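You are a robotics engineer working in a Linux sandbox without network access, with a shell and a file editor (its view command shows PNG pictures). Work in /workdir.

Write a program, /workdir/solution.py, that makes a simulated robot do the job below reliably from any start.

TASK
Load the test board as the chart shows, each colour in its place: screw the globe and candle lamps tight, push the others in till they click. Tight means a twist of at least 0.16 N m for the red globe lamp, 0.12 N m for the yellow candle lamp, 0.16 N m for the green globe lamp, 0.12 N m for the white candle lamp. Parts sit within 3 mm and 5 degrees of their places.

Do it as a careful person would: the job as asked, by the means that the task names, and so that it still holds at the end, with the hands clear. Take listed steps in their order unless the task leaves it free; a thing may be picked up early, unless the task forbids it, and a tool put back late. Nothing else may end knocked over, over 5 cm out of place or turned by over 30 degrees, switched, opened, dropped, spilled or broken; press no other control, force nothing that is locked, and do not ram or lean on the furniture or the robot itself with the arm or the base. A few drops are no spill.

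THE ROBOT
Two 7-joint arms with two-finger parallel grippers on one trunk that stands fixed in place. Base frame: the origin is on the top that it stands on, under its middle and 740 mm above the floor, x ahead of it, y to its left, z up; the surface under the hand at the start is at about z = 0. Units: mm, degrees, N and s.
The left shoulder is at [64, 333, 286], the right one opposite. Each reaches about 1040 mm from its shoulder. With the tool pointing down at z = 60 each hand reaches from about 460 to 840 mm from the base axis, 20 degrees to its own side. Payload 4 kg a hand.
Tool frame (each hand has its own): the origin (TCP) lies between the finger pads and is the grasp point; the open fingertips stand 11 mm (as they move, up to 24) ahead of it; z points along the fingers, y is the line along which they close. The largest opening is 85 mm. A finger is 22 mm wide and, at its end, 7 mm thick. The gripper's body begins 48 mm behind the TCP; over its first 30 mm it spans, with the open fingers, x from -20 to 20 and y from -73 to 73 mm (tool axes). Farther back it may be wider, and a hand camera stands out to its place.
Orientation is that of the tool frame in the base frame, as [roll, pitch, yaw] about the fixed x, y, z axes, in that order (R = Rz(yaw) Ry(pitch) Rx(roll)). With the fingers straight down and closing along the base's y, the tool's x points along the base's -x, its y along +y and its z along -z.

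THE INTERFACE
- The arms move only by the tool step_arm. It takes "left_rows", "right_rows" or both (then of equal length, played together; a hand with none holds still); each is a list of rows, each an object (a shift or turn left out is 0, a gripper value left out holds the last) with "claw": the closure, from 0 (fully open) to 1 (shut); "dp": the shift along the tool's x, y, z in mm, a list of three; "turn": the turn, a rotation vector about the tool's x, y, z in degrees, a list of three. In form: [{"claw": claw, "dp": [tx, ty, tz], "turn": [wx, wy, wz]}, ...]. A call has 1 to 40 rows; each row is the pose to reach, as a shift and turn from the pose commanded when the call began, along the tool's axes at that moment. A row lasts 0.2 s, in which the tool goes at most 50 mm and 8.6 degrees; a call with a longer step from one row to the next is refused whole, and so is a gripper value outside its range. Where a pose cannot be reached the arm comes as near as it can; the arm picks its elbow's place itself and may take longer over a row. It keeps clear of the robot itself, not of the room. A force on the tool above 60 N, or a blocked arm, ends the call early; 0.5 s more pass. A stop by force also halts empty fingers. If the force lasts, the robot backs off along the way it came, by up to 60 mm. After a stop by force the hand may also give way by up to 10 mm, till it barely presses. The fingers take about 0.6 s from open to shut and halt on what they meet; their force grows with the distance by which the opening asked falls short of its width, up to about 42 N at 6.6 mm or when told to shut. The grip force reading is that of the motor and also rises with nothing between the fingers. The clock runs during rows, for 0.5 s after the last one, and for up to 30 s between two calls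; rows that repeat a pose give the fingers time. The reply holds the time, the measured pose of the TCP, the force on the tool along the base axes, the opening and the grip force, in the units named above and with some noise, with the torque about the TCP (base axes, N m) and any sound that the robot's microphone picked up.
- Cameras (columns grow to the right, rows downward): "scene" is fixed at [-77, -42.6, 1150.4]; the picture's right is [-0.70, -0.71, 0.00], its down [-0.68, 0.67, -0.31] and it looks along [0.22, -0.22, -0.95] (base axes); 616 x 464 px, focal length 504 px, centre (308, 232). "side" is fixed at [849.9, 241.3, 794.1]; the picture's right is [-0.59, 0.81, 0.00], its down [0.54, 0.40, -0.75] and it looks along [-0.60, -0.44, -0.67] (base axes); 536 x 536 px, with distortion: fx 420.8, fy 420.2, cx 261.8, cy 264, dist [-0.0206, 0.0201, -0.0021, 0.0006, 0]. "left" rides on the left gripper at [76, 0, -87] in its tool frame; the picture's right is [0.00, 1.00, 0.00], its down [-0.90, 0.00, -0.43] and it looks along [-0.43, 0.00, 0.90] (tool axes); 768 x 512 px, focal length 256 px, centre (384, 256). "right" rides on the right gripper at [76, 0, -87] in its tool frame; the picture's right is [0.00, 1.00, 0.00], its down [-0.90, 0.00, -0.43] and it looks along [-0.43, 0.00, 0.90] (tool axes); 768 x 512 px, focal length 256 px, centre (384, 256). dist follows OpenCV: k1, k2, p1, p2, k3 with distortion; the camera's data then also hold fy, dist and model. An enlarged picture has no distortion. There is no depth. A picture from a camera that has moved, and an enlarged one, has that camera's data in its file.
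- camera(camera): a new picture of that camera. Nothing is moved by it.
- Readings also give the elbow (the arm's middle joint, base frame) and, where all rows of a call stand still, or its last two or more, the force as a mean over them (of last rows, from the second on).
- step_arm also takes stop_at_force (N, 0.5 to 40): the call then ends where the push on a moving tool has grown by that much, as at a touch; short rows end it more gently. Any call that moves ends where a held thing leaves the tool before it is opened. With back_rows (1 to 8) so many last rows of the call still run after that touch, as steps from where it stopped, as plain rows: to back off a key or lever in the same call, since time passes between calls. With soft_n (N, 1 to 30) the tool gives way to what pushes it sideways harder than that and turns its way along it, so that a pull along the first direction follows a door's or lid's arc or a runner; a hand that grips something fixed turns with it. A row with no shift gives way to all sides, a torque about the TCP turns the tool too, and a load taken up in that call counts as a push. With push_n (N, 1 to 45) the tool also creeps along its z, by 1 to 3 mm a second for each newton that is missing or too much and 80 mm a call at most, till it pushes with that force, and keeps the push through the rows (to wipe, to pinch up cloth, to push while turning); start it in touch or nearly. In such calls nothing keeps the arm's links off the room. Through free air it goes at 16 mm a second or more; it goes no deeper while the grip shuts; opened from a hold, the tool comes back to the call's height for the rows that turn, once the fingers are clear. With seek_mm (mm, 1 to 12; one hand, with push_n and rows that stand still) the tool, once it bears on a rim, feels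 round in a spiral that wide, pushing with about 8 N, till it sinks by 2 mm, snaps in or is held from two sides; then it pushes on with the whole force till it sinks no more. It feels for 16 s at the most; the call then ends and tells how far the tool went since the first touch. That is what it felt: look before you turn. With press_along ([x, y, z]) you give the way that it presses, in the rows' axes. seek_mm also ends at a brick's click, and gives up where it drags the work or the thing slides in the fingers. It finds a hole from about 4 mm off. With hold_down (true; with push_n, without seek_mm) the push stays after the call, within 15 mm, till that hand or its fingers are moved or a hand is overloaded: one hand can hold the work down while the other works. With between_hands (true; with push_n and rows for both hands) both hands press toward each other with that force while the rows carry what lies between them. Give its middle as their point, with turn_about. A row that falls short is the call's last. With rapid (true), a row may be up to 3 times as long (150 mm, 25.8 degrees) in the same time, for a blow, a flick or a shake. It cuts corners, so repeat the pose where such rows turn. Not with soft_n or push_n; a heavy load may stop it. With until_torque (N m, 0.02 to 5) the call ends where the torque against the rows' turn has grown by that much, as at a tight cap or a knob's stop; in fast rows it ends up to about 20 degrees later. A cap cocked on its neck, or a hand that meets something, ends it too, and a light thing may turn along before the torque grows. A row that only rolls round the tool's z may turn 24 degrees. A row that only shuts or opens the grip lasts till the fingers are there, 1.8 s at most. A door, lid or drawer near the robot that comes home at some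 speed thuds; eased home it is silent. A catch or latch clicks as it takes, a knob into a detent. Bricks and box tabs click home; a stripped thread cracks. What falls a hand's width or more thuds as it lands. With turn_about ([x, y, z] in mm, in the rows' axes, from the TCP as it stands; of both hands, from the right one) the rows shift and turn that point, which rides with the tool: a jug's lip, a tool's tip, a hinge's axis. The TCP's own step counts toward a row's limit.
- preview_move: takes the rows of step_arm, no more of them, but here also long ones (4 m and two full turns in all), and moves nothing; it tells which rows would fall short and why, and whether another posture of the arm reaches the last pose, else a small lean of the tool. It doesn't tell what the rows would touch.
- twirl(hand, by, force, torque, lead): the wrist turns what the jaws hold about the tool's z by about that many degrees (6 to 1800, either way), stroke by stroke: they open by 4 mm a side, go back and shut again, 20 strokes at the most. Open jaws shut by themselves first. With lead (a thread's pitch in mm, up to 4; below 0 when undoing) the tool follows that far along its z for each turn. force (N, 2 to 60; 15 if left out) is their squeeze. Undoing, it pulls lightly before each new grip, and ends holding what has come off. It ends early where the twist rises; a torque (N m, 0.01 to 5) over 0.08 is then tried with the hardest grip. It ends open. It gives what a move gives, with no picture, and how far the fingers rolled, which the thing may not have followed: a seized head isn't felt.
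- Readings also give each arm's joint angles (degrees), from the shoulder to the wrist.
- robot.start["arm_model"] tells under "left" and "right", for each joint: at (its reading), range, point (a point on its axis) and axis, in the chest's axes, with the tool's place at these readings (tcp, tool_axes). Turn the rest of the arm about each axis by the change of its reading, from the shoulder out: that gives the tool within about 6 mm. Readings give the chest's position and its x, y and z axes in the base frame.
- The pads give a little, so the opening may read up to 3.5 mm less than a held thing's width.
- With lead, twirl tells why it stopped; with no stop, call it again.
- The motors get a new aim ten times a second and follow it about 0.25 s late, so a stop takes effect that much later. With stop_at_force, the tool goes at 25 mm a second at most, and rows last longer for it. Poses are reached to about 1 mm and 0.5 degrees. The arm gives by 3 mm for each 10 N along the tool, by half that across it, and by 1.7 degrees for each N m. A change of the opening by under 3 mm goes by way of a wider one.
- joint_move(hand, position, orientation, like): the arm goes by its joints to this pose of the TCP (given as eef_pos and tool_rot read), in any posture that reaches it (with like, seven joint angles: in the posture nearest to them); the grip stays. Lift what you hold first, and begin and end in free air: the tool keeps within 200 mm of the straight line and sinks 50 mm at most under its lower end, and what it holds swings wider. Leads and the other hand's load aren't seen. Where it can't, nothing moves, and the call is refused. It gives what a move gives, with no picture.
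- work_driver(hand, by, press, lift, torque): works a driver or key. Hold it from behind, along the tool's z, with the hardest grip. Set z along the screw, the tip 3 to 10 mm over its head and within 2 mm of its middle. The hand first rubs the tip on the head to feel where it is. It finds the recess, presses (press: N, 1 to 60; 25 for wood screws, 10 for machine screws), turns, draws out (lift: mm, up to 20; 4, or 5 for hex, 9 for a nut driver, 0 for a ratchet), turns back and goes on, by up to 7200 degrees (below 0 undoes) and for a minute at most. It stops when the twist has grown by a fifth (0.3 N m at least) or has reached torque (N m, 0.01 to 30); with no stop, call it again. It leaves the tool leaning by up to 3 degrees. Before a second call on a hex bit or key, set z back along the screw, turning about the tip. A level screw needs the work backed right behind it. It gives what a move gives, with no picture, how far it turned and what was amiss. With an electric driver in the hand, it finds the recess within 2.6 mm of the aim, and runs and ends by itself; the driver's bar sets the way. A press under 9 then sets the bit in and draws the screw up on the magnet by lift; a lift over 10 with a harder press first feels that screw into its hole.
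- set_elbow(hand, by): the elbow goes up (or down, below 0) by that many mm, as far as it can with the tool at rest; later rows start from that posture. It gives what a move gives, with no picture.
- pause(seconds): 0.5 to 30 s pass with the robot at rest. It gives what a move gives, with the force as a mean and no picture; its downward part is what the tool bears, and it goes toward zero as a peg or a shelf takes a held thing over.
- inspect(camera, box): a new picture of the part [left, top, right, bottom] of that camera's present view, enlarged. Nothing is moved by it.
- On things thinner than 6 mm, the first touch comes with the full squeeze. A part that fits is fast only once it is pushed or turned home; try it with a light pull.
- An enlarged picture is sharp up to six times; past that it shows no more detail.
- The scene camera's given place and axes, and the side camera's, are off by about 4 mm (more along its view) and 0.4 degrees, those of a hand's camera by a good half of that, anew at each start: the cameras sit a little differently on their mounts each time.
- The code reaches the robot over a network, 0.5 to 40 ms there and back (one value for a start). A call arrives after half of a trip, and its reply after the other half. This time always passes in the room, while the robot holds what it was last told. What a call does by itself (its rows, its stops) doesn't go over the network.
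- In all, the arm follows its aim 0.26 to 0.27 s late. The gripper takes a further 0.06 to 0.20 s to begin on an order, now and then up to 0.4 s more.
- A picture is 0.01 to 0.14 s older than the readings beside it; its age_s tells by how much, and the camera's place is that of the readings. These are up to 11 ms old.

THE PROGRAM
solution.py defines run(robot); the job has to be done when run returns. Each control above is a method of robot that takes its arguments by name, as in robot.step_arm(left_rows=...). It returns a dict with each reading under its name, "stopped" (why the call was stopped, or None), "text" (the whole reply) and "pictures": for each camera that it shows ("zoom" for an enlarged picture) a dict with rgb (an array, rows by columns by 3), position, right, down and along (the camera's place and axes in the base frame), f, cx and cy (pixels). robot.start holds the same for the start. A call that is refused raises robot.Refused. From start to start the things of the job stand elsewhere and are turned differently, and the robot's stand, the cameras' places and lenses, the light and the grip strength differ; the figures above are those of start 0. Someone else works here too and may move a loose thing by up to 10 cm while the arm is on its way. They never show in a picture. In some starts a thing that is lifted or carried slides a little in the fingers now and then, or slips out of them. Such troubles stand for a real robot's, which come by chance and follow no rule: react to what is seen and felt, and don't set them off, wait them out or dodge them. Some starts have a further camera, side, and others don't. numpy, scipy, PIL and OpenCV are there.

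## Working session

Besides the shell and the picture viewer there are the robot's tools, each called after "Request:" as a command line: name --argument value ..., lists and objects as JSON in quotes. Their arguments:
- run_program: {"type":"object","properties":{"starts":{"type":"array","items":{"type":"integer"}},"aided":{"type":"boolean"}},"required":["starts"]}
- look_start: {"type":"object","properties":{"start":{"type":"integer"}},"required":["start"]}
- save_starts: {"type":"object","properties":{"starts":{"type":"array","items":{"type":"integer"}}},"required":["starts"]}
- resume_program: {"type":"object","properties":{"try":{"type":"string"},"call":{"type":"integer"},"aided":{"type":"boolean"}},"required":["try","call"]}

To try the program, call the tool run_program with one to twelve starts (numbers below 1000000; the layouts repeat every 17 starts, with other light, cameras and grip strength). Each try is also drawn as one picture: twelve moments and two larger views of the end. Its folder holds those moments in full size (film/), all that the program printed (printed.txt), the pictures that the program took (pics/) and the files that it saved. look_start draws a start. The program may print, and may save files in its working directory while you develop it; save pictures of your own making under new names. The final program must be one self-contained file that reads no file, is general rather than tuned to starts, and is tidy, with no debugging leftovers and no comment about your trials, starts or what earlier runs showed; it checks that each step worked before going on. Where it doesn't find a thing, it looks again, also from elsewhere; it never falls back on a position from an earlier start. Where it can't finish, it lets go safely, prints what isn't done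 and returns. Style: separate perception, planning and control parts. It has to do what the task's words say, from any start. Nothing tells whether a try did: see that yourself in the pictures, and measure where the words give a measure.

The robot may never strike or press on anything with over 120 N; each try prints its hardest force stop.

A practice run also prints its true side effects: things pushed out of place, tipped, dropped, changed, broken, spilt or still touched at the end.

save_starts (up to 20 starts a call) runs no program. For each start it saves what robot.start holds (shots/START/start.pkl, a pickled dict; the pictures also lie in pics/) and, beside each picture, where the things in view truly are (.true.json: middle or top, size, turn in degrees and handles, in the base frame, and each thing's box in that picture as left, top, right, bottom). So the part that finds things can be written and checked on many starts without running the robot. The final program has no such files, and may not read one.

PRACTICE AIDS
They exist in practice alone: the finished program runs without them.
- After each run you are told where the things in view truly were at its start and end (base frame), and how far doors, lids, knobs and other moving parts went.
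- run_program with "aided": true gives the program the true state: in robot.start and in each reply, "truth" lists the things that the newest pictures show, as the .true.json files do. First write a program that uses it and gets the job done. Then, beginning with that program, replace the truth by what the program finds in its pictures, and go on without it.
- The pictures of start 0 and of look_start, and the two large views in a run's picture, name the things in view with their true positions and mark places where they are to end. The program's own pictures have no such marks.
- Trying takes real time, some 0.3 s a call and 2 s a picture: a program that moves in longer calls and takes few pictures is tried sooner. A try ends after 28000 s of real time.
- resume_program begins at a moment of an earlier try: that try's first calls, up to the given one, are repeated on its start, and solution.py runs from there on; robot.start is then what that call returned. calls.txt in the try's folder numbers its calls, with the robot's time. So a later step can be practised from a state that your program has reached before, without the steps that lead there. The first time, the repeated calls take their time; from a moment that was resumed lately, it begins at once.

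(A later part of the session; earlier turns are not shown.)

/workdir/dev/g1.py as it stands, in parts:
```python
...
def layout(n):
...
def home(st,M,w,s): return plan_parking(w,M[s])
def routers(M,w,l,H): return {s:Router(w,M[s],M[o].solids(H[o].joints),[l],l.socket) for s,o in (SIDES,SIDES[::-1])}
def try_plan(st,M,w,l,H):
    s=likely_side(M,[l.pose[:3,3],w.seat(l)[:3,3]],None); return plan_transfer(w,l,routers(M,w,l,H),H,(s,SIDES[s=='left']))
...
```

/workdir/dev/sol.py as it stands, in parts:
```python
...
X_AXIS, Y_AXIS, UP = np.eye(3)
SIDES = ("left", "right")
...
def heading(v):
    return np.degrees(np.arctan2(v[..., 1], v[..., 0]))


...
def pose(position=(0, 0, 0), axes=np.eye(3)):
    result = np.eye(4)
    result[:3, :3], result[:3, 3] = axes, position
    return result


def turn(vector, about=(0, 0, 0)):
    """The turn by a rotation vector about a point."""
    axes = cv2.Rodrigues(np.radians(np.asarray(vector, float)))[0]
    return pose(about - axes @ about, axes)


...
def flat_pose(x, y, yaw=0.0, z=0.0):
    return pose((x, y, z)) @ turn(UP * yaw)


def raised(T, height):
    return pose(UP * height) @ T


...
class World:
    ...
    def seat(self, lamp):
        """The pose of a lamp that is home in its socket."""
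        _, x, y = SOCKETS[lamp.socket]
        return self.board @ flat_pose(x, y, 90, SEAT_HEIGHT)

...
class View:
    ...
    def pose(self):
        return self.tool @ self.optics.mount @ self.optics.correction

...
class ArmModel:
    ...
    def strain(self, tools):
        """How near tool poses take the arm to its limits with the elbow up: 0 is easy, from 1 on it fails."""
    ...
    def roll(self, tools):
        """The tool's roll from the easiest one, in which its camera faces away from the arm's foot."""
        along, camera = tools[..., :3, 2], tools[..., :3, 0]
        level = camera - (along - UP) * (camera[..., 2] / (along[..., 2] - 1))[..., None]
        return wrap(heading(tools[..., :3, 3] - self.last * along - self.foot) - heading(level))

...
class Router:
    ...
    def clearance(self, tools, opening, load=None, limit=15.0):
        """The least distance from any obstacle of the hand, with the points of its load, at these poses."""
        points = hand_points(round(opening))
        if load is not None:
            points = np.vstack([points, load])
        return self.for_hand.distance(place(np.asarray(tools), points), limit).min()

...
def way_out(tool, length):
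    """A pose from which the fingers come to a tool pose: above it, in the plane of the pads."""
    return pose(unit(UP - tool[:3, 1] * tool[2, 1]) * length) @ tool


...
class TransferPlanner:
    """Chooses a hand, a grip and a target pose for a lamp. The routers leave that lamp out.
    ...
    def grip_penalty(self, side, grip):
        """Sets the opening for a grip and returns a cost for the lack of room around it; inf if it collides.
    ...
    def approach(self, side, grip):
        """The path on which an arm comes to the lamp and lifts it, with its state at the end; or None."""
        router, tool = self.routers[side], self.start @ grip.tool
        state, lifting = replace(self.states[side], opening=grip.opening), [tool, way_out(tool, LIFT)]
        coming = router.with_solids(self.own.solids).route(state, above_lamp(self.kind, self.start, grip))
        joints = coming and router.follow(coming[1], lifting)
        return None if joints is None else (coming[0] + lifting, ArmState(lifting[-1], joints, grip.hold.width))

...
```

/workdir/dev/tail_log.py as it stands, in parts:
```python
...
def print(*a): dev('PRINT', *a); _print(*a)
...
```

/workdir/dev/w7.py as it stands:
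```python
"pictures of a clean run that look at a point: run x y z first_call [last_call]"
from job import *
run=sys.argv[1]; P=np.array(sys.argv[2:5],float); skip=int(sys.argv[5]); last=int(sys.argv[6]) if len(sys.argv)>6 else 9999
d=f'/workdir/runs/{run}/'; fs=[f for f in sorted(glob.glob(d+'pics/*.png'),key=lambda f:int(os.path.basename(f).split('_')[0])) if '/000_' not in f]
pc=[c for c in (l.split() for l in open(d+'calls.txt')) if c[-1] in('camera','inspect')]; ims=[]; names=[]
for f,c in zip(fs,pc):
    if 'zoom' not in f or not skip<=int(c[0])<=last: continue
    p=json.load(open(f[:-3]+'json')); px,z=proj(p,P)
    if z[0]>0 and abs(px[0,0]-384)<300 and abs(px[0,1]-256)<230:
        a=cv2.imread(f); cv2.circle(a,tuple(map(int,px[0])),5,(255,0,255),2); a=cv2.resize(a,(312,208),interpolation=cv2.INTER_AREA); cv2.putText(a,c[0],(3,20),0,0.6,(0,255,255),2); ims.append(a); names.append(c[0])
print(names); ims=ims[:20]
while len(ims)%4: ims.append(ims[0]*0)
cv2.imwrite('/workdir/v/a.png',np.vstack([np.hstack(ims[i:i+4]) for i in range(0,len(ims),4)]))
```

Request:
run_program --starts '[17001,17003,17004,17005,17009,17011,17012,17014,17015,17016,17006,17002]'

```text
start 17001: the program ran to its end; ended at 897 s after 668 calls; force stops 0; side effects: none; picture: runs/033_start17001/film.png
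truly, at the start (base frame, mm): blue spot lamp middle [359.0, -641.0, 24.0], turned 173.0 degrees; orange spot lamp middle [378.0, -65.0, 24.0], turned -115.0 degrees; pink capsule lamp middle [294.0, -343.0, 27.0], turned -108.0 degrees; purple capsule lamp middle [120.0, 17.0, 29.0], turned 95.0 degrees; red globe lamp middle [415.0, -315.0, 44.0], turned 7.0 degrees; yellow candle lamp middle [532.0, 244.0, 47.0], turned 15.0 degrees; green globe lamp middle [85.0, 169.0, 44.0], turned -37.0 degrees; white candle lamp middle [140.0, -419.0, 47.0], turned 80.0 degrees; black tube lamp middle [420.0, 58.0, 51.0], turned -20.0 degrees; teal tube lamp middle [407.0, -203.0, 51.0], turned 47.0 degrees; loading chart middle [573.0, -138.0, 133.0], turned -94.0 degrees; lamp carrier middle [310.0, 165.0, 13.0], turned -90.0 degrees; lamp carrier middle [329.0, -455.0, 13.0], turned -89.0 degrees; parts crate middle [620.0, -610.0, 45.0], turned -92.0 degrees
truly, at the end (base frame, mm): blue spot lamp middle [249.0, -120.0, 52.0], turned -91.0 degrees; orange spot lamp middle [249.0, -240.0, 52.0], turned -90.0 degrees; pink capsule lamp middle [249.0, -60.0, 57.0], turned 92.0 degrees; purple capsule lamp middle [249.0, -180.0, 57.0], turned 90.0 degrees; red globe lamp middle [325.0, -24.0, 72.0], turned 64.0 degrees; yellow candle lamp middle [325.0, -108.0, 75.0], turned -32.0 degrees; green globe lamp middle [325.0, -192.0, 72.0], turned -102.0 degrees; white candle lamp middle [325.0, -276.0, 75.0], turned -164.0 degrees; black tube lamp middle [249.0, 0.0, 79.0], turned -90.0 degrees; teal tube lamp middle [249.0, -300.0, 79.0], turned 90.0 degrees
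All lamps are in their sockets.

start 17003: the program ran to its end; ended at 1176 s after 856 calls; force stops 0; side effects: none; picture: runs/033_start17003/film.png
truly, at the start (base frame, mm): blue spot lamp middle [379.0, -273.0, 24.0], turned 33.0 degrees; orange spot lamp middle [117.0, 431.0, 24.0], turned -100.0 degrees; pink capsule lamp middle [47.0, -165.0, 29.0], turned -159.0 degrees; purple capsule lamp middle [195.0, 421.0, 29.0], turned -162.0 degrees; red globe lamp middle [157.0, -92.0, 44.0], turned -92.0 degrees; yellow candle lamp middle [171.0, 518.0, 47.0], turned -105.0 degrees; green globe lamp middle [271.0, 442.0, 22.0], turned 148.0 degrees; white candle lamp middle [142.0, -239.0, 47.0], turned -97.0 degrees; black tube lamp middle [426.0, 208.0, 51.0], turned 14.0 degrees; teal tube lamp middle [429.0, -115.0, 51.0], turned 117.0 degrees; lamp carrier middle [310.0, -115.0, 13.0], turned -90.0 degrees; loading chart middle [575.0, 120.0, 133.0], turned -94.0 degrees; parts crate middle [620.0, -260.0, 45.0], turned -92.0 degrees; lamp carrier middle [338.0, 541.0, 13.0], turned -101.0 degrees
truly, at the end (base frame, mm): blue spot lamp middle [249.0, 230.0, 52.0], turned 90.0 degrees; orange spot lamp middle [249.0, 110.0, 52.0], turned 89.0 degrees; pink capsule lamp middle [249.0, 290.0, 57.0], turned -86.0 degrees; purple capsule lamp middle [249.0, 170.0, 57.0], turned 89.0 degrees; red globe lamp middle [325.0, 326.0, 72.0], turned -18.0 degrees; yellow candle lamp middle [325.0, 242.0, 75.0], turned -107.0 degrees; green globe lamp middle [325.0, 158.0, 72.0], turned -152.0 degrees; white candle lamp middle [325.0, 74.0, 75.0], turned -48.0 degrees; black tube lamp middle [249.0, 350.0, 79.0], turned 90.0 degrees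; teal tube lamp middle [249.0, 50.0, 79.0], turned 90.0 degrees
Setback: a move was stopped (stopped in row 8 (right hand): the held thing left the tool; the commanded pose is now the measured one).
Setback: the purple capsule lamp is no longer where it was.
All lamps are in their sockets.

start 17004: the program ran to its end; ended at 856 s after 636 calls; force stops 0; side effects: none; picture: runs/033_start17004/film.png
truly, at the start (base frame, mm): blue spot lamp middle [198.0, -558.0, 24.0], turned 8.0 degrees; orange spot lamp middle [251.0, 63.0, 24.0], turned 73.0 degrees; pink capsule lamp middle [228.0, -624.0, 29.0], turned 109.0 degrees; purple capsule lamp middle [439.0, 118.0, 29.0], turned -120.0 degrees; red globe lamp middle [402.0, -296.0, 44.0], turned 64.0 degrees; yellow candle lamp middle [358.0, 309.0, 47.0], turned 54.0 degrees; green globe lamp middle [80.0, 107.0, 44.0], turned -18.0 degrees; white candle lamp middle [191.0, -461.0, 18.0], turned -152.0 degrees; black tube lamp middle [417.0, -55.0, 51.0], turned -15.0 degrees; teal tube lamp middle [412.0, -405.0, 51.0], turned -161.0 degrees; loading chart middle [580.0, -208.0, 133.0], turned -99.0 degrees; lamp carrier middle [310.0, -465.0, 13.0], turned -90.0 degrees; lamp carrier middle [310.0, 165.0, 13.0], turned -90.0 degrees
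truly, at the end (base frame, mm): blue spot lamp middle [249.0, -120.0, 52.0], turned 90.0 degrees; orange spot lamp middle [249.0, -240.0, 52.0], turned -90.0 degrees; pink capsule lamp middle [249.0, -60.0, 57.0], turned -90.0 degrees; purple capsule lamp middle [249.0, -180.0, 57.0], turned -89.0 degrees; red globe lamp middle [325.0, -24.0, 72.0], turned 120.0 degrees; yellow candle lamp middle [325.0, -108.0, 75.0], turned 2.0 degrees; green globe lamp middle [325.0, -192.0, 72.0], turned -78.0 degrees; white candle lamp middle [325.0, -276.0, 75.0], turned 131.0 degrees; black tube lamp middle [249.0, 0.0, 79.0], turned 90.0 degrees; teal tube lamp middle [249.0, -300.0, 79.0], turned -90.0 degrees
All lamps are in their sockets.

start 17005: the program ran to its end; ended at 894 s after 646 calls; force stops 0; side effects: none; picture: runs/033_start17005/film.png
truly, at the start (base frame, mm): blue spot lamp middle [464.0, -218.0, 24.0], turned 136.0 degrees; orange spot lamp middle [234.0, 437.0, 30.0], turned 0.0 degrees; pink capsule lamp middle [212.0, -97.0, 35.0], turned 29.0 degrees; purple capsule lamp middle [386.0, 217.0, 29.0], turned -169.0 degrees; red globe lamp middle [381.0, -108.0, 44.0], turned -29.0 degrees; yellow candle lamp middle [189.0, 285.0, 47.0], turned -131.0 degrees; green globe lamp middle [423.0, 555.0, 44.0], turned -45.0 degrees; white candle lamp middle [188.0, 74.0, 47.0], turned 36.0 degrees; black tube lamp middle [428.0, 284.0, 8.0], turned -160.0 degrees; teal tube lamp middle [457.0, -131.0, 51.0], turned 81.0 degrees; loading chart middle [573.0, 199.0, 133.0], turned -73.0 degrees; lamp carrier middle [271.0, 522.0, 13.0], turned -71.0 degrees; lamp carrier middle [189.0, -129.0, 13.0], turned -73.0 degrees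; parts crate middle [620.0, -260.0, 45.0], turned -92.0 degrees
truly, at the end (base frame, mm): blue spot lamp middle [249.0, 230.0, 52.0], turned -90.0 degrees; orange spot lamp middle [249.0, 110.0, 52.0], turned -90.0 degrees; pink capsule lamp middle [249.0, 290.0, 57.0], turned 89.0 degrees; purple capsule lamp middle [249.0, 170.0, 57.0], turned 90.0 degrees; red globe lamp middle [325.0, 326.0, 72.0], turned 24.0 degrees; yellow candle lamp middle [325.0, 242.0, 75.0], turned 5.0 degrees; green globe lamp middle [325.0, 158.0, 72.0], turned -106.0 degrees; white candle lamp middle [325.0, 74.0, 75.0], turned 61.0 degrees; black tube lamp middle [249.0, 350.0, 79.0], turned -90.0 degrees; teal tube lamp middle [249.0, 50.0, 79.0], turned 90.0 degrees
All lamps are in their sockets.

start 17009: the program ran to its end; ended at 958 s after 637 calls; force stops 0; side effects: none; picture: runs/033_start17009/film.png
truly, at the start (base frame, mm): blue spot lamp middle [216.0, -360.0, 24.0], turned 84.0 degrees; orange spot lamp middle [212.0, 65.0, 24.0], turned -67.0 degrees; pink capsule lamp middle [556.0, -326.0, 29.0], turned 42.0 degrees; purple capsule lamp middle [209.0, 315.0, 29.0], turned -5.0 degrees; red globe lamp middle [337.0, -347.0, 36.0], turned -155.0 degrees; yellow candle lamp middle [506.0, 222.0, 47.0], turned -9.0 degrees; green globe lamp middle [403.0, 90.0, 44.0], turned -109.0 degrees; white candle lamp middle [238.0, -618.0, 47.0], turned 104.0 degrees; black tube lamp middle [421.0, 289.0, 51.0], turned 86.0 degrees; teal tube lamp middle [131.0, -510.0, 51.0], turned -143.0 degrees; loading chart middle [552.0, -45.0, 133.0], turned -90.0 degrees; lamp carrier middle [310.0, -465.0, 13.0], turned -90.0 degrees;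 parts crate middle [620.0, -610.0, 45.0], turned -92.0 degrees
truly, at the end (base frame, mm): blue spot lamp middle [114.0, -383.0, 24.0], turned 171.0 degrees; orange spot lamp middle [249.0, -240.0, 52.0], turned -90.0 degrees; pink capsule lamp middle [249.0, -60.0, 57.0], turned 91.0 degrees; purple capsule lamp middle [249.0, -180.0, 57.0], turned 91.0 degrees; red globe lamp middle [325.0, -24.0, 72.0], turned 34.0 degrees; yellow candle lamp middle [325.0, -108.0, 75.0], turned -60.0 degrees; green globe lamp middle [325.0, -192.0, 72.0], turned -141.0 degrees; white candle lamp middle [325.0, -276.0, 75.0], turned 166.0 degrees; black tube lamp middle [249.0, 0.0, 79.0], turned 90.0 degrees; teal tube lamp middle [249.0, -300.0, 79.0], turned -89.0 degrees
Setback: the blue spot lamp is no longer where it was.
Setback: no way was found to move the blue spot lamp.
Setback: no way was found to move the blue spot lamp.
Setback: no way was found to move the blue spot lamp.
Setback: no way was found to move the blue spot lamp.
Setback: no way was found to move the blue spot lamp.
Setback: no way was found to move the blue spot lamp.
Setback: no way was found to move the blue spot lamp.
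Setback: no way was found to move the blue spot lamp.
Setback: no way was found to move the blue spot lamp.
Not done: blue spot lamp.

start 17011: the program ran to its end; ended at 788 s after 578 calls; force stops 0; side effects: none; picture: runs/033_start17011/film.png
truly, at the start (base frame, mm): blue spot lamp middle [126.0, -187.0, 24.0], turned -1.0 degrees; orange spot lamp middle [309.0, 413.0, 30.0], turned 88.0 degrees; pink capsule lamp middle [407.0, 123.0, 29.0], turned -119.0 degrees; purple capsule lamp middle [420.0, 282.0, 29.0], turned -11.0 degrees; red globe lamp middle [404.0, -153.0, 44.0], turned 16.0 degrees; yellow candle lamp middle [374.0, 287.0, 47.0], turned 169.0 degrees; green globe lamp middle [344.0, 537.0, 44.0], turned -145.0 degrees; white candle lamp middle [180.0, 3.0, 47.0], turned 162.0 degrees; black tube lamp middle [423.0, 481.0, 51.0], turned -4.0 degrees; teal tube lamp middle [217.0, -155.0, 8.0], turned -178.0 degrees; loading chart middle [581.0, 77.0, 133.0], turned -100.0 degrees; lamp carrier middle [310.0, 415.0, 13.0], turned -90.0 degrees; lamp carrier middle [310.0, -215.0, 13.0], turned -90.0 degrees
truly, at the end (base frame, mm): blue spot lamp middle [249.0, 130.0, 52.0], turned 90.0 degrees; orange spot lamp middle [249.0, 10.0, 52.0], turned 90.0 degrees; pink capsule lamp middle [249.0, 190.0, 57.0], turned -90.0 degrees; purple capsule lamp middle [249.0, 70.0, 57.0], turned -91.0 degrees; red globe lamp middle [325.0, 226.0, 72.0], turned 49.0 degrees; yellow candle lamp middle [325.0, 142.0, 75.0], turned -153.0 degrees; green globe lamp middle [325.0, 58.0, 72.0], turned 138.0 degrees; white candle lamp middle [325.0, -26.0, 75.0], turned 178.0 degrees; black tube lamp middle [249.0,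 250.0, 79.0], turned -91.0 degrees; teal tube lamp middle [249.0, -50.0, 79.0], turned -90.0 degrees
All lamps are in their sockets.

start 17012: the program ran to its end; ended at 733 s after 516 calls; force stops 0; side effects: none; picture: runs/033_start17012/film.png
truly, at the start (base frame, mm): blue spot lamp middle [393.0, 31.0, 24.0], turned 173.0 degrees; orange spot lamp middle [242.0, 557.0, 30.0], turned -40.0 degrees; pink capsule lamp middle [461.0, -88.0, 29.0], turned -12.0 degrees; purple capsule lamp middle [401.0, 434.0, 29.0], turned -55.0 degrees; red globe lamp middle [140.0, 175.0, 20.0], turned 102.0 degrees; yellow candle lamp middle [399.0, 350.0, 47.0], turned 16.0 degrees; green globe lamp middle [428.0, 505.0, 44.0], turned -148.0 degrees; white candle lamp middle [88.0, 42.0, 47.0], turned 82.0 degrees; black tube lamp middle [381.0, 280.0, 51.0], turned 61.0 degrees; teal tube lamp middle [154.0, 17.0, 51.0], turned 79.0 degrees; loading chart middle [556.0, 192.0, 133.0], turned -84.0 degrees; lamp carrier middle [310.0, -165.0, 13.0], turned -90.0 degrees; lamp carrier middle [268.0, 472.0, 13.0], turned -88.0 degrees
truly, at the end (base frame, mm): blue spot lamp middle [249.0, 180.0, 52.0], turned -90.0 degrees; orange spot lamp middle [249.0, 60.0, 52.0], turned -90.0 degrees; pink capsule lamp middle [249.0, 240.0, 57.0], turned 91.0 degrees; purple capsule lamp middle [249.0, 120.0, 57.0], turned -90.0 degrees; red globe lamp middle [325.0, 276.0, 72.0], turned -16.0 degrees; yellow candle lamp middle [325.0, 192.0, 75.0], turned -17.0 degrees; green globe lamp middle [325.0, 108.0, 72.0], turned 154.0 degrees; white candle lamp middle [325.0, 24.0, 75.0], turned 113.0 degrees; black tube lamp middle [249.0, 300.0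, 79.0], turned 90.0 degrees; teal tube lamp middle [249.0, 0.0, 79.0], turned 90.0 degrees
All lamps are in their sockets.

start 17014: the program ran to its end; ended at 795 s after 540 calls; force stops 0; side effects: none; picture: runs/033_start17014/film.png
truly, at the start (base frame, mm): blue spot lamp middle [278.0, -345.0, 24.0], turned -119.0 degrees; orange spot lamp middle [504.0, 399.0, 24.0], turned -164.0 degrees; pink capsule lamp middle [441.0, -45.0, 29.0], turned 44.0 degrees; purple capsule lamp middle [431.0, 346.0, 29.0], turned -39.0 degrees; red globe lamp middle [155.0, -257.0, 44.0], turned -45.0 degrees; yellow candle lamp middle [451.0, 596.0, 47.0], turned -91.0 degrees; green globe lamp middle [170.0, 383.0, 44.0], turned 134.0 degrees; white candle lamp middle [426.0, 76.0, 47.0], turned 133.0 degrees; black tube lamp middle [341.0, 624.0, 8.0], turned -175.0 degrees; teal tube lamp middle [279.0, -194.0, 57.0], turned -13.0 degrees; loading chart middle [584.0, 89.0, 133.0], turned -86.0 degrees; lamp carrier middle [280.0, -151.0, 13.0], turned -90.0 degrees; parts crate middle [620.0, -310.0, 45.0], turned -92.0 degrees; lamp carrier middle [310.0, 465.0, 13.0], turned -90.0 degrees
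truly, at the end (base frame, mm): blue spot lamp middle [249.0, 180.0, 52.0], turned 90.0 degrees; orange spot lamp middle [249.0, 60.0, 52.0], turned 90.0 degrees; pink capsule lamp middle [249.0, 240.0, 57.0], turned 90.0 degrees; purple capsule lamp middle [249.0, 120.0, 57.0], turned -92.0 degrees; red globe lamp middle [325.0, 276.0, 72.0], turned 39.0 degrees; yellow candle lamp middle [325.0, 192.0, 75.0], turned 120.0 degrees; green globe lamp middle [325.0, 108.0, 72.0], turned -75.0 degrees; white candle lamp middle [325.0, 24.0, 75.0], turned 124.0 degrees; black tube lamp middle [249.0, 300.0, 79.0], turned -90.0 degrees; teal tube lamp middle [249.0, 0.0, 79.0], turned 90.0 degrees
Setback: the green globe lamp could not be measured.
All lamps are in their sockets.

start 17015: the program ran to its end; ended at 755 s after 539 calls; force stops 0; side effects: none; picture: runs/033_start17015/film.png
truly, at the start (base frame, mm): blue spot lamp middle [320.0, -178.0, 30.0], turned 135.0 degrees; orange spot lamp middle [147.0, 256.0, 24.0], turned 104.0 degrees; pink capsule lamp middle [136.0, -103.0, 29.0], turned -43.0 degrees; purple capsule lamp middle [204.0, 468.0, 29.0], turned 140.0 degrees; red globe lamp middle [254.0, -424.0, 44.0], turned -159.0 degrees; yellow candle lamp middle [438.0, 384.0, 47.0], turned -167.0 degrees; green globe lamp middle [422.0, 297.0, 20.0], turned -98.0 degrees; white candle lamp middle [424.0, -335.0, 47.0], turned 79.0 degrees; black tube lamp middle [313.0, 351.0, 57.0], turned 32.0 degrees; teal tube lamp middle [112.0, -165.0, 51.0], turned 126.0 degrees; loading chart middle [536.0, -34.0, 133.0], turned -80.0 degrees; lamp carrier middle [310.0, -265.0, 13.0], turned -90.0 degrees; lamp carrier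 middle [310.0, 365.0, 13.0], turned -90.0 degrees; parts crate middle [620.0, -410.0, 45.0], turned -92.0 degrees
truly, at the end (base frame, mm): blue spot lamp middle [249.0, 80.0, 52.0], turned 90.0 degrees; orange spot lamp middle [249.0, -40.0, 52.0], turned 90.0 degrees; pink capsule lamp middle [249.0, 140.0, 57.0], turned -91.0 degrees; purple capsule lamp middle [249.0, 20.0, 57.0], turned 89.0 degrees; red globe lamp middle [325.0, 176.0, 72.0], turned 10.0 degrees; yellow candle lamp middle [325.0, 92.0, 75.0], turned 142.0 degrees; green globe lamp middle [325.0, 8.0, 72.0], turned -95.0 degrees; white candle lamp middle [325.0, -76.0, 75.0], turned 118.0 degrees; black tube lamp middle [249.0, 200.0, 79.0], turned -90.0 degrees; teal tube lamp middle [249.0, -100.0, 79.0], turned 90.0 degrees
All lamps are in their sockets.

start 17016: the program ran to its end; ended at 695 s after 477 calls; force stops 0; side effects: none; picture: runs/033_start17016/film.png
truly, at the start (base frame, mm): blue spot lamp middle [288.0, -355.0, 17.0], turned -40.0 degrees; orange spot lamp middle [386.0, 175.0, 24.0], turned 104.0 degrees; pink capsule lamp middle [152.0, -76.0, 29.0], turned 166.0 degrees; purple capsule lamp middle [145.0, 370.0, 29.0], turned 110.0 degrees; red globe lamp middle [320.0, -213.0, 44.0], turned -56.0 degrees; yellow candle lamp middle [115.0, 126.0, 47.0], turned 157.0 degrees; green globe lamp middle [450.0, 287.0, 44.0], turned 79.0 degrees; white candle lamp middle [228.0, -396.0, 47.0], turned 15.0 degrees; black tube lamp middle [141.0, 271.0, 51.0], turned -59.0 degrees; teal tube lamp middle [234.0, -279.0, 51.0], turned 53.0 degrees; loading chart middle [585.0, -82.0, 133.0], turned -82.0 degrees; lamp carrier middle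 [362.0, -328.0, 13.0], turned -94.0 degrees; parts crate middle [620.0, -460.0, 45.0], turned -92.0 degrees; lamp carrier middle [310.0, 315.0, 13.0], turned -90.0 degrees
truly, at the end (base frame, mm): blue spot lamp middle [249.0, 30.0, 52.0], turned 89.0 degrees; orange spot lamp middle [249.0, -90.0, 52.0], turned 90.0 degrees; pink capsule lamp middle [249.0, 90.0, 57.0], turned -89.0 degrees; purple capsule lamp middle [249.0, -30.0, 57.0], turned -89.0 degrees; red globe lamp middle [325.0, 126.0, 72.0], turned -14.0 degrees; yellow candle lamp middle [325.0, 42.0, 75.0], turned 128.0 degrees; green globe lamp middle [325.0, -42.0, 72.0], turned 32.0 degrees; white candle lamp middle [325.0, -126.0, 75.0], turned 153.0 degrees; black tube lamp middle [249.0, 150.0, 79.0], turned 90.0 degrees; teal tube lamp middle [249.0, -150.0, 79.0], turned 90.0 degrees
All lamps are in their sockets.

start 17006: the program ran to its end; ended at 834 s after 610 calls; force stops 0; side effects: none; picture: runs/033_start17006/film.png
truly, at the start (base frame, mm): blue spot lamp middle [190.0, -592.0, 24.0], turned -109.0 degrees; orange spot lamp middle [498.0, 79.0, 24.0], turned -74.0 degrees; pink capsule lamp middle [480.0, -622.0, 29.0], turned 27.0 degrees; purple capsule lamp middle [179.0, -69.0, 29.0], turned 110.0 degrees; red globe lamp middle [388.0, -204.0, 44.0], turned 38.0 degrees; yellow candle lamp middle [399.0, 229.0, 47.0], turned 11.0 degrees; green globe lamp middle [138.0, 93.0, 44.0], turned -164.0 degrees; white candle lamp middle [297.0, -735.0, 47.0], turned -171.0 degrees; black tube lamp middle [84.0, 24.0, 51.0], turned 130.0 degrees; teal tube lamp middle [412.0, -274.0, 51.0], turned 12.0 degrees; loading chart middle [573.0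, -244.0, 133.0], turned -86.0 degrees; lamp carrier middle [310.0, 65.0, 13.0], turned -90.0 degrees; lamp carrier middle [310.0, -565.0, 13.0], turned -90.0 degrees; parts crate middle [620.0, -710.0, 45.0], turned -92.0 degrees
truly, at the end (base frame, mm): blue spot lamp middle [249.0, -220.0, 52.0], turned -90.0 degrees; orange spot lamp middle [249.0, -340.0, 52.0], turned -90.0 degrees; pink capsule lamp middle [249.0, -160.0, 57.0], turned 91.0 degrees; purple capsule lamp middle [249.0, -280.0, 57.0], turned 90.0 degrees; red globe lamp middle [325.0, -124.0, 72.0], turned 63.0 degrees; yellow candle lamp middle [325.0, -208.0, 75.0], turned -6.0 degrees; green globe lamp middle [325.0, -292.0, 72.0], turned 130.0 degrees; white candle lamp middle [325.0, -376.0, 75.0], turned -122.0 degrees; black tube lamp middle [249.0, -100.0, 79.0], turned -90.0 degrees; teal tube lamp middle [249.0, -400.0, 79.0], turned -90.0 degrees
All lamps are in their sockets.

start 17002: the program ran to its end; ended at 766 s after 547 calls; force stops 0; side effects: none; picture: runs/033_start17002/film.png
truly, at the start (base frame, mm): blue spot lamp middle [479.0, -321.0, 24.0], turned 173.0 degrees; orange spot lamp middle [382.0, 23.0, 24.0], turned -93.0 degrees; pink capsule lamp middle [144.0, -188.0, 29.0], turned 77.0 degrees; purple capsule lamp middle [419.0, -68.0, 29.0], turned 49.0 degrees; red globe lamp middle [319.0, -446.0, 50.0], turned 96.0 degrees; yellow candle lamp middle [201.0, 166.0, 47.0], turned -168.0 degrees; green globe lamp middle [547.0, 222.0, 44.0], turned -16.0 degrees; white candle lamp middle [98.0, -417.0, 47.0], turned 15.0 degrees; black tube lamp middle [83.0, 99.0, 51.0], turned -27.0 degrees; teal tube lamp middle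 [130.0, -274.0, 51.0], turned -73.0 degrees; loading chart middle [559.0, -63.0, 133.0], turned -90.0 degrees; parts crate middle [620.0, -510.0, 45.0], turned -92.0 degrees; lamp carrier middle [314.0, -364.0, 13.0], turned -90.0 degrees
truly, at the end (base frame, mm): blue spot lamp middle [249.0, -20.0, 52.0], turned -90.0 degrees; orange spot lamp middle [249.0, -140.0, 52.0], turned 89.0 degrees; pink capsule lamp middle [249.0, 40.0, 57.0], turned 90.0 degrees; purple capsule lamp middle [249.0, -80.0, 57.0], turned 90.0 degrees; red globe lamp middle [325.0, 76.0, 72.0], turned -177.0 degrees; yellow candle lamp middle [325.0, -8.0, 75.0], turned 179.0 degrees; green globe lamp middle [325.0, -92.0, 72.0], turned -58.0 degrees; white candle lamp middle [325.0, -176.0, 75.0], turned -159.0 degrees; black tube lamp middle [249.0, 100.0, 79.0], turned -90.0 degrees; teal tube lamp middle [249.0, -200.0, 79.0], turned 90.0 degrees
All lamps are in their sockets.
```

```bash
cd /workdir/dev; export OMP_NUM_THREADS=1; python w7.py 033_start17009 114 -383 30 60; python - <<'E'
import cv2; a=cv2.imread('/workdir/v/a.png'); cv2.imwrite('/workdir/v/a.png',a[:416])
E
cat > g11.py <<'E'
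from g1 import *
def why(n,col,p,yaw):
    st,M,w=layout(n); H={s:home(st,M,w,s) for s in SIDES}
    l=[k for k in w.lamps if k.colour==col][0]
    for k in w.lamps: k.pose=w.seat(k); k.done=True
    l.done=False; l.pose=flat_pose(*p,yaw)
    R=routers(M,w,l,H); P=TransferPlanner(l.kind,l.pose,R,H); tools=l.pose@np.array([g.tool for g in P.grips]); print('==',n,col,p,len(tools))
    for s in SIDES:
        stn=np.maximum(M[s].strain(tools),M[s].strain(raised(tools,70))); ok=np.flatnonzero(stn<0.95)
        rooms=[R[s].clearance([tools[i]],P.grips[i].hold.width) for i in ok]
        for j in np.argsort(rooms)[::-1][:5]:
            i=ok[j]; g=P.grips[i]; pen=P.grip_penalty(s,g)
            print(' ',s,'w',g.hold.width,'lean %.0f head %.0f roll %.0f strain %.2f room %.1f'%(g.lean,heading(tools[i][:3,2]),M[s].roll(tools[i]),stn[i],rooms[j]),'corr',[round(float(R[s].clearance([way_out(tools[i],h)],g.hold.width+9)),1) for h in (0,22,52,95,125)],'pen %.1f'%pen,pen<np.inf and P.approach(s,g) is not None)
    print(try_plan(st,M,w,l,H))
if __name__=='__main__': why(9,'blue',(114,-383),171)
E
python g11.py
```

```text
['82', '293', '297', '300', '330', '333', '336', '342', '345', '348', '351', '355', '358', '364', '367', '370', '373', '409', '412', '415', '418', '453', '456', '459', '462', '502', '505', '508', '511', '540', '552', '555', '558', '561', '569', '572', '575', '578', '586', '589', '592', '595', '603', '606', '609', '612', '619', '622', '625', '628']
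== 9 blue (114, -383) 160
  left w 48.3 lean 63 head -144 roll -99 strain 0.00 room -19.2 corr [-23.4, -23.4, -23.4, -23.4, -23.4] pen inf False
  left w 48.3 lean 63 head -144 roll 81 strain 0.00 room -19.2 corr [-23.4, -23.4, -23.4, -23.4, -23.4] pen inf False
  left w 48.3 lean 54 head -144 roll 79 strain 0.00 room -19.2 corr [-23.5, -23.5, -23.5, -23.5, -23.5] pen inf False
  left w 48.3 lean 54 head -144 roll -101 strain 0.00 room -19.2 corr [-23.5, -23.5, -23.5, -23.5, -23.5] pen inf False
  left w 48.3 lean 45 head -144 roll -104 strain 0.00 room -22.2 corr [-23.7, -23.7, -23.7, -23.7, -23.7] pen inf False
  right w 48.3 lean 36 head 126 roll 3 strain 0.75 room 1.7 corr [3.8, 3.8, -3.9, -19.6, -24.2] pen inf False
  right w 48.3 lean 45 head 126 roll 2 strain 0.00 room 1.1 corr [3.4, 3.4, 3.4, -7.5, -7.5] pen inf False
  right w 48.3 lean 54 head 126 roll 2 strain 0.00 room 1.0 corr [3.5, 3.5, 3.5, 3.5, 3.5] pen inf False
  right w 48.3 lean 36 head 156 roll -6 strain 0.82 room -3.3 corr [-2.1, -2.1, -3.9, -21.1, -27.7] pen inf False
  right w 48.3 lean 45 head 156 roll -5 strain 0.00 room -3.8 corr [-2.5, -2.5, -2.5, -11.0, -11.0] pen inf False
None
```

View /workdir/v/a.png

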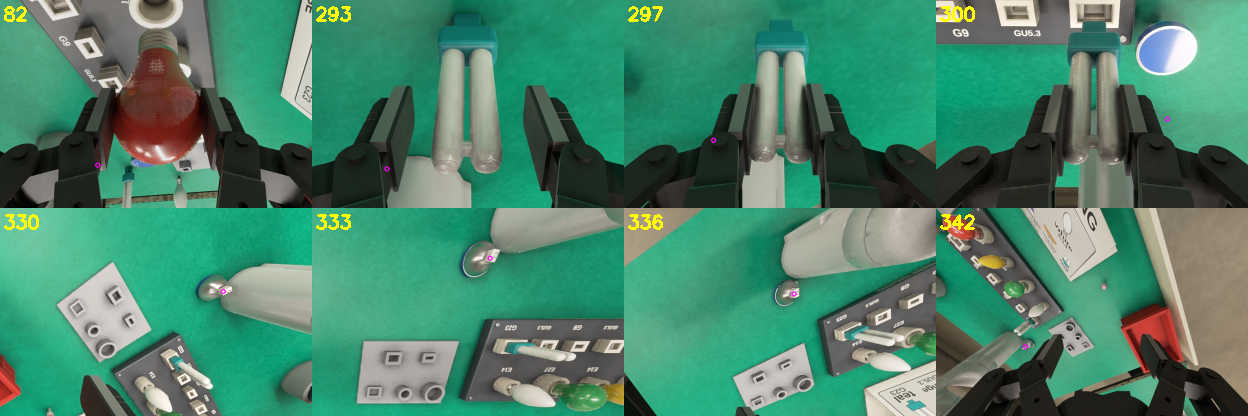

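```bash
cd /workdir/dev; export OMP_NUM_THREADS=1 OPENBLAS_NUM_THREADS=1; rm -f ../v/fail_*
(timeout 570 python g4.py $(for s in 1 2 3; do for n in 0 2 4 6 8 10 12 14 16; do echo $n:$s; done; done) > ../v/o1.txt 2>&1 &  timeout 570 python g4.py $(for s in 1 2 3; do for n in 1 3 5 7 9 11 13 15; do echo $n:$s; done; done) > ../v/o2.txt 2>&1; wait); cat ../v/o1.txt ../v/o2.txt | wc -l; cat ../v/o1.txt ../v/o2.txt | grep -o 'FAIL [a-z]*\[[^]]*\]t[0-9]*' | tr '\n' ';'; ls ../v/fail_* | wc -l
```

```text
14
FAIL white[  95. -400.]t96;FAIL teal[ 517. -140.]t92;FAIL black[469. 432.]t93;FAIL black[185. 293.]t93;FAIL purple[494. 212.]t90;6
```

```bash
cd /workdir/dev; export OMP_NUM_THREADS=1 OPENBLAS_NUM_THREADS=1; ls ../v/fail_*; cat ../v/o1.txt ../v/o2.txt | cut -c1-330; cat g5.py | cut -c1-250; grep -n -A4 'def obstacles_around' ../src/*.py
```

```text
../v/fail_11_1_purple.pkl
../v/fail_12_1_teal.pkl
../v/fail_1_1_white.pkl
../v/fail_3_1_teal.pkl
../v/fail_5_1_black.pkl
../v/fail_7_1_black.pkl
0:1 by-250 37s 
2:1 by-50 107s 
4:1 by-150 59s 
6:1 by-250 73s 
8:1 by250 52s 
10:1 by50 171s 
1:1 by-150 116s FAIL white[  95. -400.]t96 whi:X red:r0 whi:X gre:r0 yel:l0 ora:l12
3:1 by200 37s FAIL teal[ 517. -140.]t92 tea:X blu:r12 tea:X tea:X
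5:1 by200 31s FAIL black[469. 432.]t93 bla:X red:l0 bla:X gre:l0 whi:l0 yel:r0
7:1 by50 48s FAIL black[185. 293.]t93 bla:X tea:r0 bla:X pur:l0 bla:X
9:1 by-150 61s 
11:1 by100 23s FAIL purple[494. 212.]t90 pur:X pin:r0 pur:X pur:X
13:1 by-50 52s 
15:1 by50 107s 
"draw and diagnose the failures of g4"
from g4 import *
import collections
C=collections.Counter()
def wrap_(name):
    f=getattr(TransferPlanner,name)
    def g(s,*a):
        r=f(s,*a); ok=r is not None and not (isinstance(r,float) and r==np.inf)
        if s.start is L.pose: C[name[:6],int(ok)]+=1 if name!='reachable' else len(r)
        return r
    setattr(TransferPlanner,name,g)
for n in 'grip_penalty target_penalty approach whole_path reachable'.split(): wrap_(n)
ims=[]
for f in sorted(glob.glob('/workdir/v/fail_*.pkl')):
    n,c,state=pickle.load(open(f,'rb')); st,M,w=layout(n); H={s:home(st,M,w,s) for s in SIDES}
    for k,(p,d) in zip(w.lamps,state): k.pose,k.done=p,d
    L=[k for k in w.lamps if k.colour==c][0]; C.clear(); t=time.time(); tr=try_plan(st,M,w,L,H); h=place(L.pose,L.kind.heart)
    print(f[16:-4],h[:2],'gap %.0f'%obstacles_around(w,L).distance(place(L.pose,L.kind.skin),60).min(),tr and (tr.side,round(tr.grip.lean),tr.grip.hold.width,tr.into_socket),' '.join(f'{a}{b}={v}' for (a,b),v in C.items()),'%.0fs'%(time.time()-t),flu
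    im=np.full((300,300,3),255,np.uint8)
    for so in sorted(w.solids()+w.columns,key=lambda s:s.corners()[:,2].max())+[s.moved(L.pose) for s in L.kind.solids]:
        P=so.corners(); own=any(so.half==s.half for s in L.kind.solids) and norm(P.mean(0)-h)<70; z=P[:,2].max(); g=int(max(230-2*z,40))
        hull=cv2.convexHull((150-(P[:,[1,0]]-h[[1,0]])).astype(np.int32)); cv2.fillConvexPoly(im,hull,(0,0,255) if own else (g,g,g)); cv2.polylines(im,[hull],True,(90,90,90),1)
    cv2.putText(im,f[16:-4]+(' ok' if tr else ''),(3,14),0,.5,(255,0,0),1); im[-1]=0; im[:,-1]=0; ims.append(im)
ims+=[ims[0]*0]*(-len(ims)%5)
cv2.imwrite('/workdir/v/a.png',np.vstack([np.hstack(ims[i:i+5]) for i in range(0,len(ims),5)]))
../src/26_lamps.py:1:def obstacles_around(world, lamp):
../src/26_lamps.py-2-    return Obstacles(world.solids(without=[lamp]) + world.columns)
../src/26_lamps.py-3-
../src/26_lamps.py-4-
../src/26_lamps.py-5-class LampSearch:
```

```bash
cd /workdir/dev; export OMP_NUM_THREADS=1 OPENBLAS_NUM_THREADS=1; python - <<'E'
from g1 import *
st,M,w=layout(9)
for k in w.lamps: k.pose=w.seat(k); k.done=True
l=[k for k in w.lamps if k.colour=='blue'][0]; l.done=False; l.pose=flat_pose(114,-383,171,47.1)@turn(X_AXIS*180)
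pickle.dump((9,'blue',[(k.pose,k.done) for k in w.lamps]),open('/workdir/v/fail_9_0_blue.pkl','wb'))
E
mkdir -p ../data/fails; cp ../v/fail_* ../data/fails/; timeout 500 python g5.py | cut -c1-200
```

```text
11_1_purple [494. 212.] gap 1 None reacha1=60465 grip_p0=625 grip_p1=5 target0=108 1s
12_1_teal [ 73. -26.] gap 11 None reacha1=35470 grip_p0=226 1s
1_1_white [  95. -400.] gap 1 None reacha1=18081 grip_p0=423 grip_p1=50 target1=826 approa1=31 whole_0=659 target0=278 approa0=9 6s
3_1_teal [ 517. -140.] gap 7 None reacha1=44027 grip_p0=324 1s
5_1_black [469. 432.] gap 2 None reacha1=46867 grip_p0=300 1s
7_1_black [185. 293.] gap 11 None reacha1=28042 grip_p0=241 grip_p1=21 target1=176 approa1=14 whole_0=450 target0=95 approa0=6 8s
9_0_blue [ 114. -383.] gap 3 None reacha1=87655 grip_p0=578 2s
```

View /workdir/v/a.png

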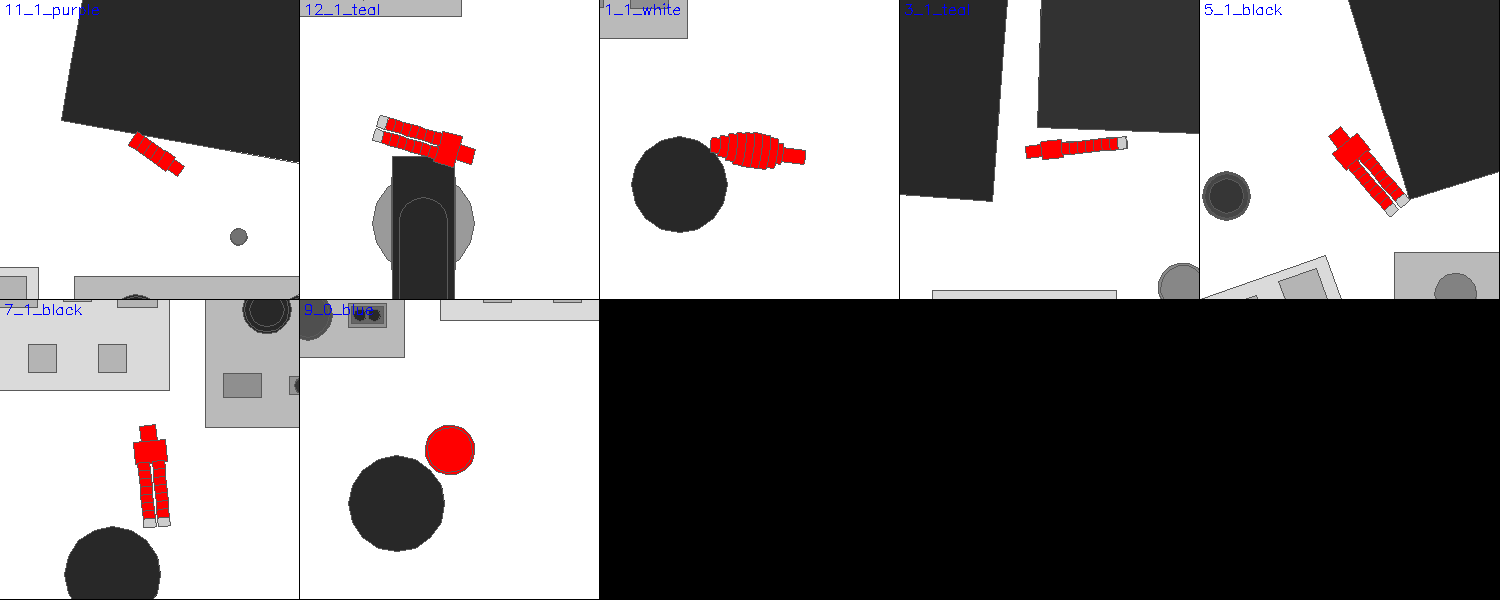

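```bash
cd /workdir; md5sum solution.py; diff -r src bak/src_1745 && echo same; cat dev/ed.py; cat src/26_lamps.py; sed -n 325,352p runs/033_start17009/calls.txt | tr '\n' ';'
```

```text
5f1fa03cb1c91210f32a10a65e75735e  solution.py
same
def sub(p,*pairs):
    p='/workdir/'+p; s=open(p).read()
    for a,b in pairs:
        assert s.count(a)==1,(p,a,s.count(a)); s=s.replace(a,b)
    open(p,'w').write(s)
def between(p,a,b,new):
    "replace from a (inclusive) up to b (exclusive; None = end)"
    p='/workdir/'+p; s=open(p).read(); assert s.count(a)==1,(p,a,s.count(a)); i=s.index(a); k=len(s) if b is None else s.index(b,i+1)
    open(p,'w').write(s[:i]+new+s[k:])
def obstacles_around(world, lamp):
    return Obstacles(world.solids(without=[lamp]) + world.columns)


class LampSearch:
    """Finds the pose of a lamp in some views: coarsely by their labels, then finely by their edges."""

    def __init__(self, world, lamp, views):
        self.world, self.lamp, self.kind, self.images = world, lamp, lamp.kind, {}
        others = [place(other.pose, piece.corners) for other in world.lamps
                  if other is not lamp and other.pose is not None for piece in other.kind.pieces]
        for view in views:
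            if view.marked is None:
                view.marked = mark_known(view, world)
            self.images[view] = view.marked * ((view.marked == LABEL["mat"]) | ~view.stencil(others, 2.0))
        self.obstacles = obstacles_around(world, lamp)
        self.tables = np.array([suits(finish, lamp.colour) for finish in self.kind.surface[2]])

    def best_views(self, point, count=6):
        views = [view for view, image in self.images.items() if view.lookup(view.project(point[None]), image)[0]]
        return sorted(views, key=lambda view: view.pixel_size(point))[:count]

    def match(self, poses, views):
        """The lamp's area in the pictures, weighted by how well the labels suit it."""
        points, normals, _ = self.kind.surface
        points, total, count = place(poses, points), 0.0, 1.0
        for view in views:
            labels = view.lookup(view.project(points), self.images[view])
            towards = np.einsum("nij,ni->nj", poses[:, :3, :3], unit(view.eye - points[:, 0]))
            total += 4 * (self.tables[np.arange(len(normals)), labels] * np.maximum(towards @ normals.T, 0)).mean(1)
            count += (labels > 0).mean(1)
        return total / count - 0.05 * np.maximum(-points[..., 2].min(1), 0)

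    def seeds(self, centre, reach, finish="own"):
        """Points at which several views show a finish of the lamp, and not in too large a patch."""
        if centre is None:
            xs, ys = spaced(*BENCH_X, 7), self.world.board[1, 3] + spaced(-BENCH_HALF_WIDTH, BENCH_HALF_WIDTH, 7)
        else:
            xs, ys = (c + spaced(-reach, reach, 5) for c in centre[:2])
        zs = np.arange(9, 90, 13)
        cells = grid(xs, ys, zs)
        table = np.maximum(suits(finish, self.lamp.colour), -0.4)
        labels = np.array([view.lookup(view.project(cells), image) for view, image in self.images.items()])
        votes = table[labels].sum(0) / ((labels > 0).sum(0) + 1.5)
        near, far = (ndimage.gaussian_filter(votes.reshape(len(xs), len(ys), len(zs)), (size, size, 0.7)).ravel()
                     for size in (1.5, 45 / (xs[1] - xs[0])))
        cells, votes = cells[votes > 0.12], (votes + 0.5 * near - 1.5 * np.maximum(far, 0))[votes > 0.12]
        return cells[distinct(cells, votes, 15, 6 if self.lamp.colour in HUES and finish == "own" else 30)]

    def guesses(self, centre, reach):
        """Yields likely poses: where it was, in its socket, standing, lying flat, leaning and face down."""
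        if self.lamp.pose is not None:
            yield self.lamp.pose
        seeds, seat = self.seeds(centre, reach), raised(self.world.seat(self.lamp), 3)
        if (norm(seeds - place(seat, self.kind.heart)) < 30).any():
            yield seat
        yield from self.best_poses(seeds, grid(range(0, 360, 24), [0], [0]), 3, resting=True)
        yield from self.best_poses(seeds, grid(range(0, 360, 12), [self.kind.lying_tilt], [90]), 3, resting=True)
        rolls = (0, 90) if self.kind is TUBE else (0,)
        yield from self.best_poses(seeds, grid(range(0, 360, 24), (35, 60, 80, 100, 125), rolls), 5, resting=False)
        if self.kind is SPOT:
            seeds = self.seeds(centre, reach, "mirror")
            yield from self.best_poses(seeds, grid(range(0, 180, 45), [180], [0]), 4, resting=True)

    def best_poses(self, seeds, angles, count, resting):
        """The few best among the poses with some (yaw, tilt, roll) at each seed, resting on the bench or above it."""
        if not len(seeds):
            return []
        turns = Rotation.from_euler("ZYZ", angles, degrees=True).as_matrix()
        poses = np.tile(np.eye(4), (len(seeds), len(turns), 1, 1))
        poses[..., :3, :3], poses[..., :3, 3] = turns, seeds[:, None] - turns @ self.kind.heart
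        lowest = place(poses, self.kind.surface[0])[..., 2].min(-1)
        poses[..., 2, 3] -= lowest - 1 if resting else np.minimum(lowest, 0)
        scores = np.concatenate([self.match(some, self.best_views(seed) or self.images)
                                 for seed, some in zip(seeds, poses)])
        poses = poses.reshape(-1, 4, 4)
        ends = np.hstack([poses[:, :3, 3], place(poses, UP * self.kind.length)])
        return poses[distinct(ends, scores, 0.5 * self.kind.length, count)]

    def refine(self, guess):
        """Returns (merit, pose) for the best pose near a guess. The merit of a true pose is about 1."""
        views, leans = self.best_views(place(guess, self.kind.heart)), not plumb(guess)
        if len(views) < 2:
            return 0.0, guess
        T = climb(lambda poses: self.match(poses, views), guess, (4, 4, 3, 10 * leans, 10 * leans, 12),
                  self.kind.heart, rounds=4)[1]
        fit, T = fit_lamp(self.lamp, views, T, self.obstacles, (5, 5, 5, 15 * leans, 15 * leans, 15))
        points = place(T, self.kind.surface[0])
        gap = min(self.obstacles.distance(points).min(), points[:, 2].min())
        gap *= norm(T[:3, 3] - self.world.seat(self.lamp)[:3, 3]) > 12
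        unlikely = 0.03 * max(-4 - gap, gap - 5, 0) + 0.06 * leans + 0.3 / len(views)
        unlikely += np.clip(0.1 - colour_lead(self.lamp, T, views, self.obstacles), 0, 0.8)
        ends = [np.zeros(3), UP * self.kind.length]
        unlikely += 0.1 * sum(norm(place(T, ends) - place(S, ends)).max() < 20 for S in self.lamp.ruled_out[-2:])
        return fit + min(0.7 * self.match(T[None], views)[0], 1.5 * fit) - unlikely, straightened(T, self.kind.heart)

    def find(self, centre=None, reach=130.0):
        """Returns (merit, pose) for the best pose anywhere on the bench, or near a point."""
        best = 0.0, None
        for guess in self.guesses(centre, reach):
            best = max(best, self.refine(guess), key=first)
            if best[0] > CERTAIN:
                break
        return best


325 502.1 s step_arm;326 502.1 s inspect;327 503.5 s step_arm;328 503.5 s preview_move;329 505.9 s step_arm;330 505.9 s inspect;331 505.9 s preview_move;332 508.0 s step_arm;333 508.0 s inspect;334 508.0 s preview_move;335 509.6 s step_arm;336 509.6 s inspect;337 511.8 s preview_move;338 516.2 s step_arm;339 522.0 s joint_move;340 522.0 s preview_move;341 525.8 s step_arm;342 525.8 s inspect;343 528.4 s preview_move;344 529.9 s step_arm;345 529.9 s inspect;346 532.7 s preview_move;347 536.0 s step_arm;348 536.0 s inspect;349 538.9 s preview_move;350 542.2 s step_arm;351 542.2 s inspect;352 545.5 s preview_move;
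```

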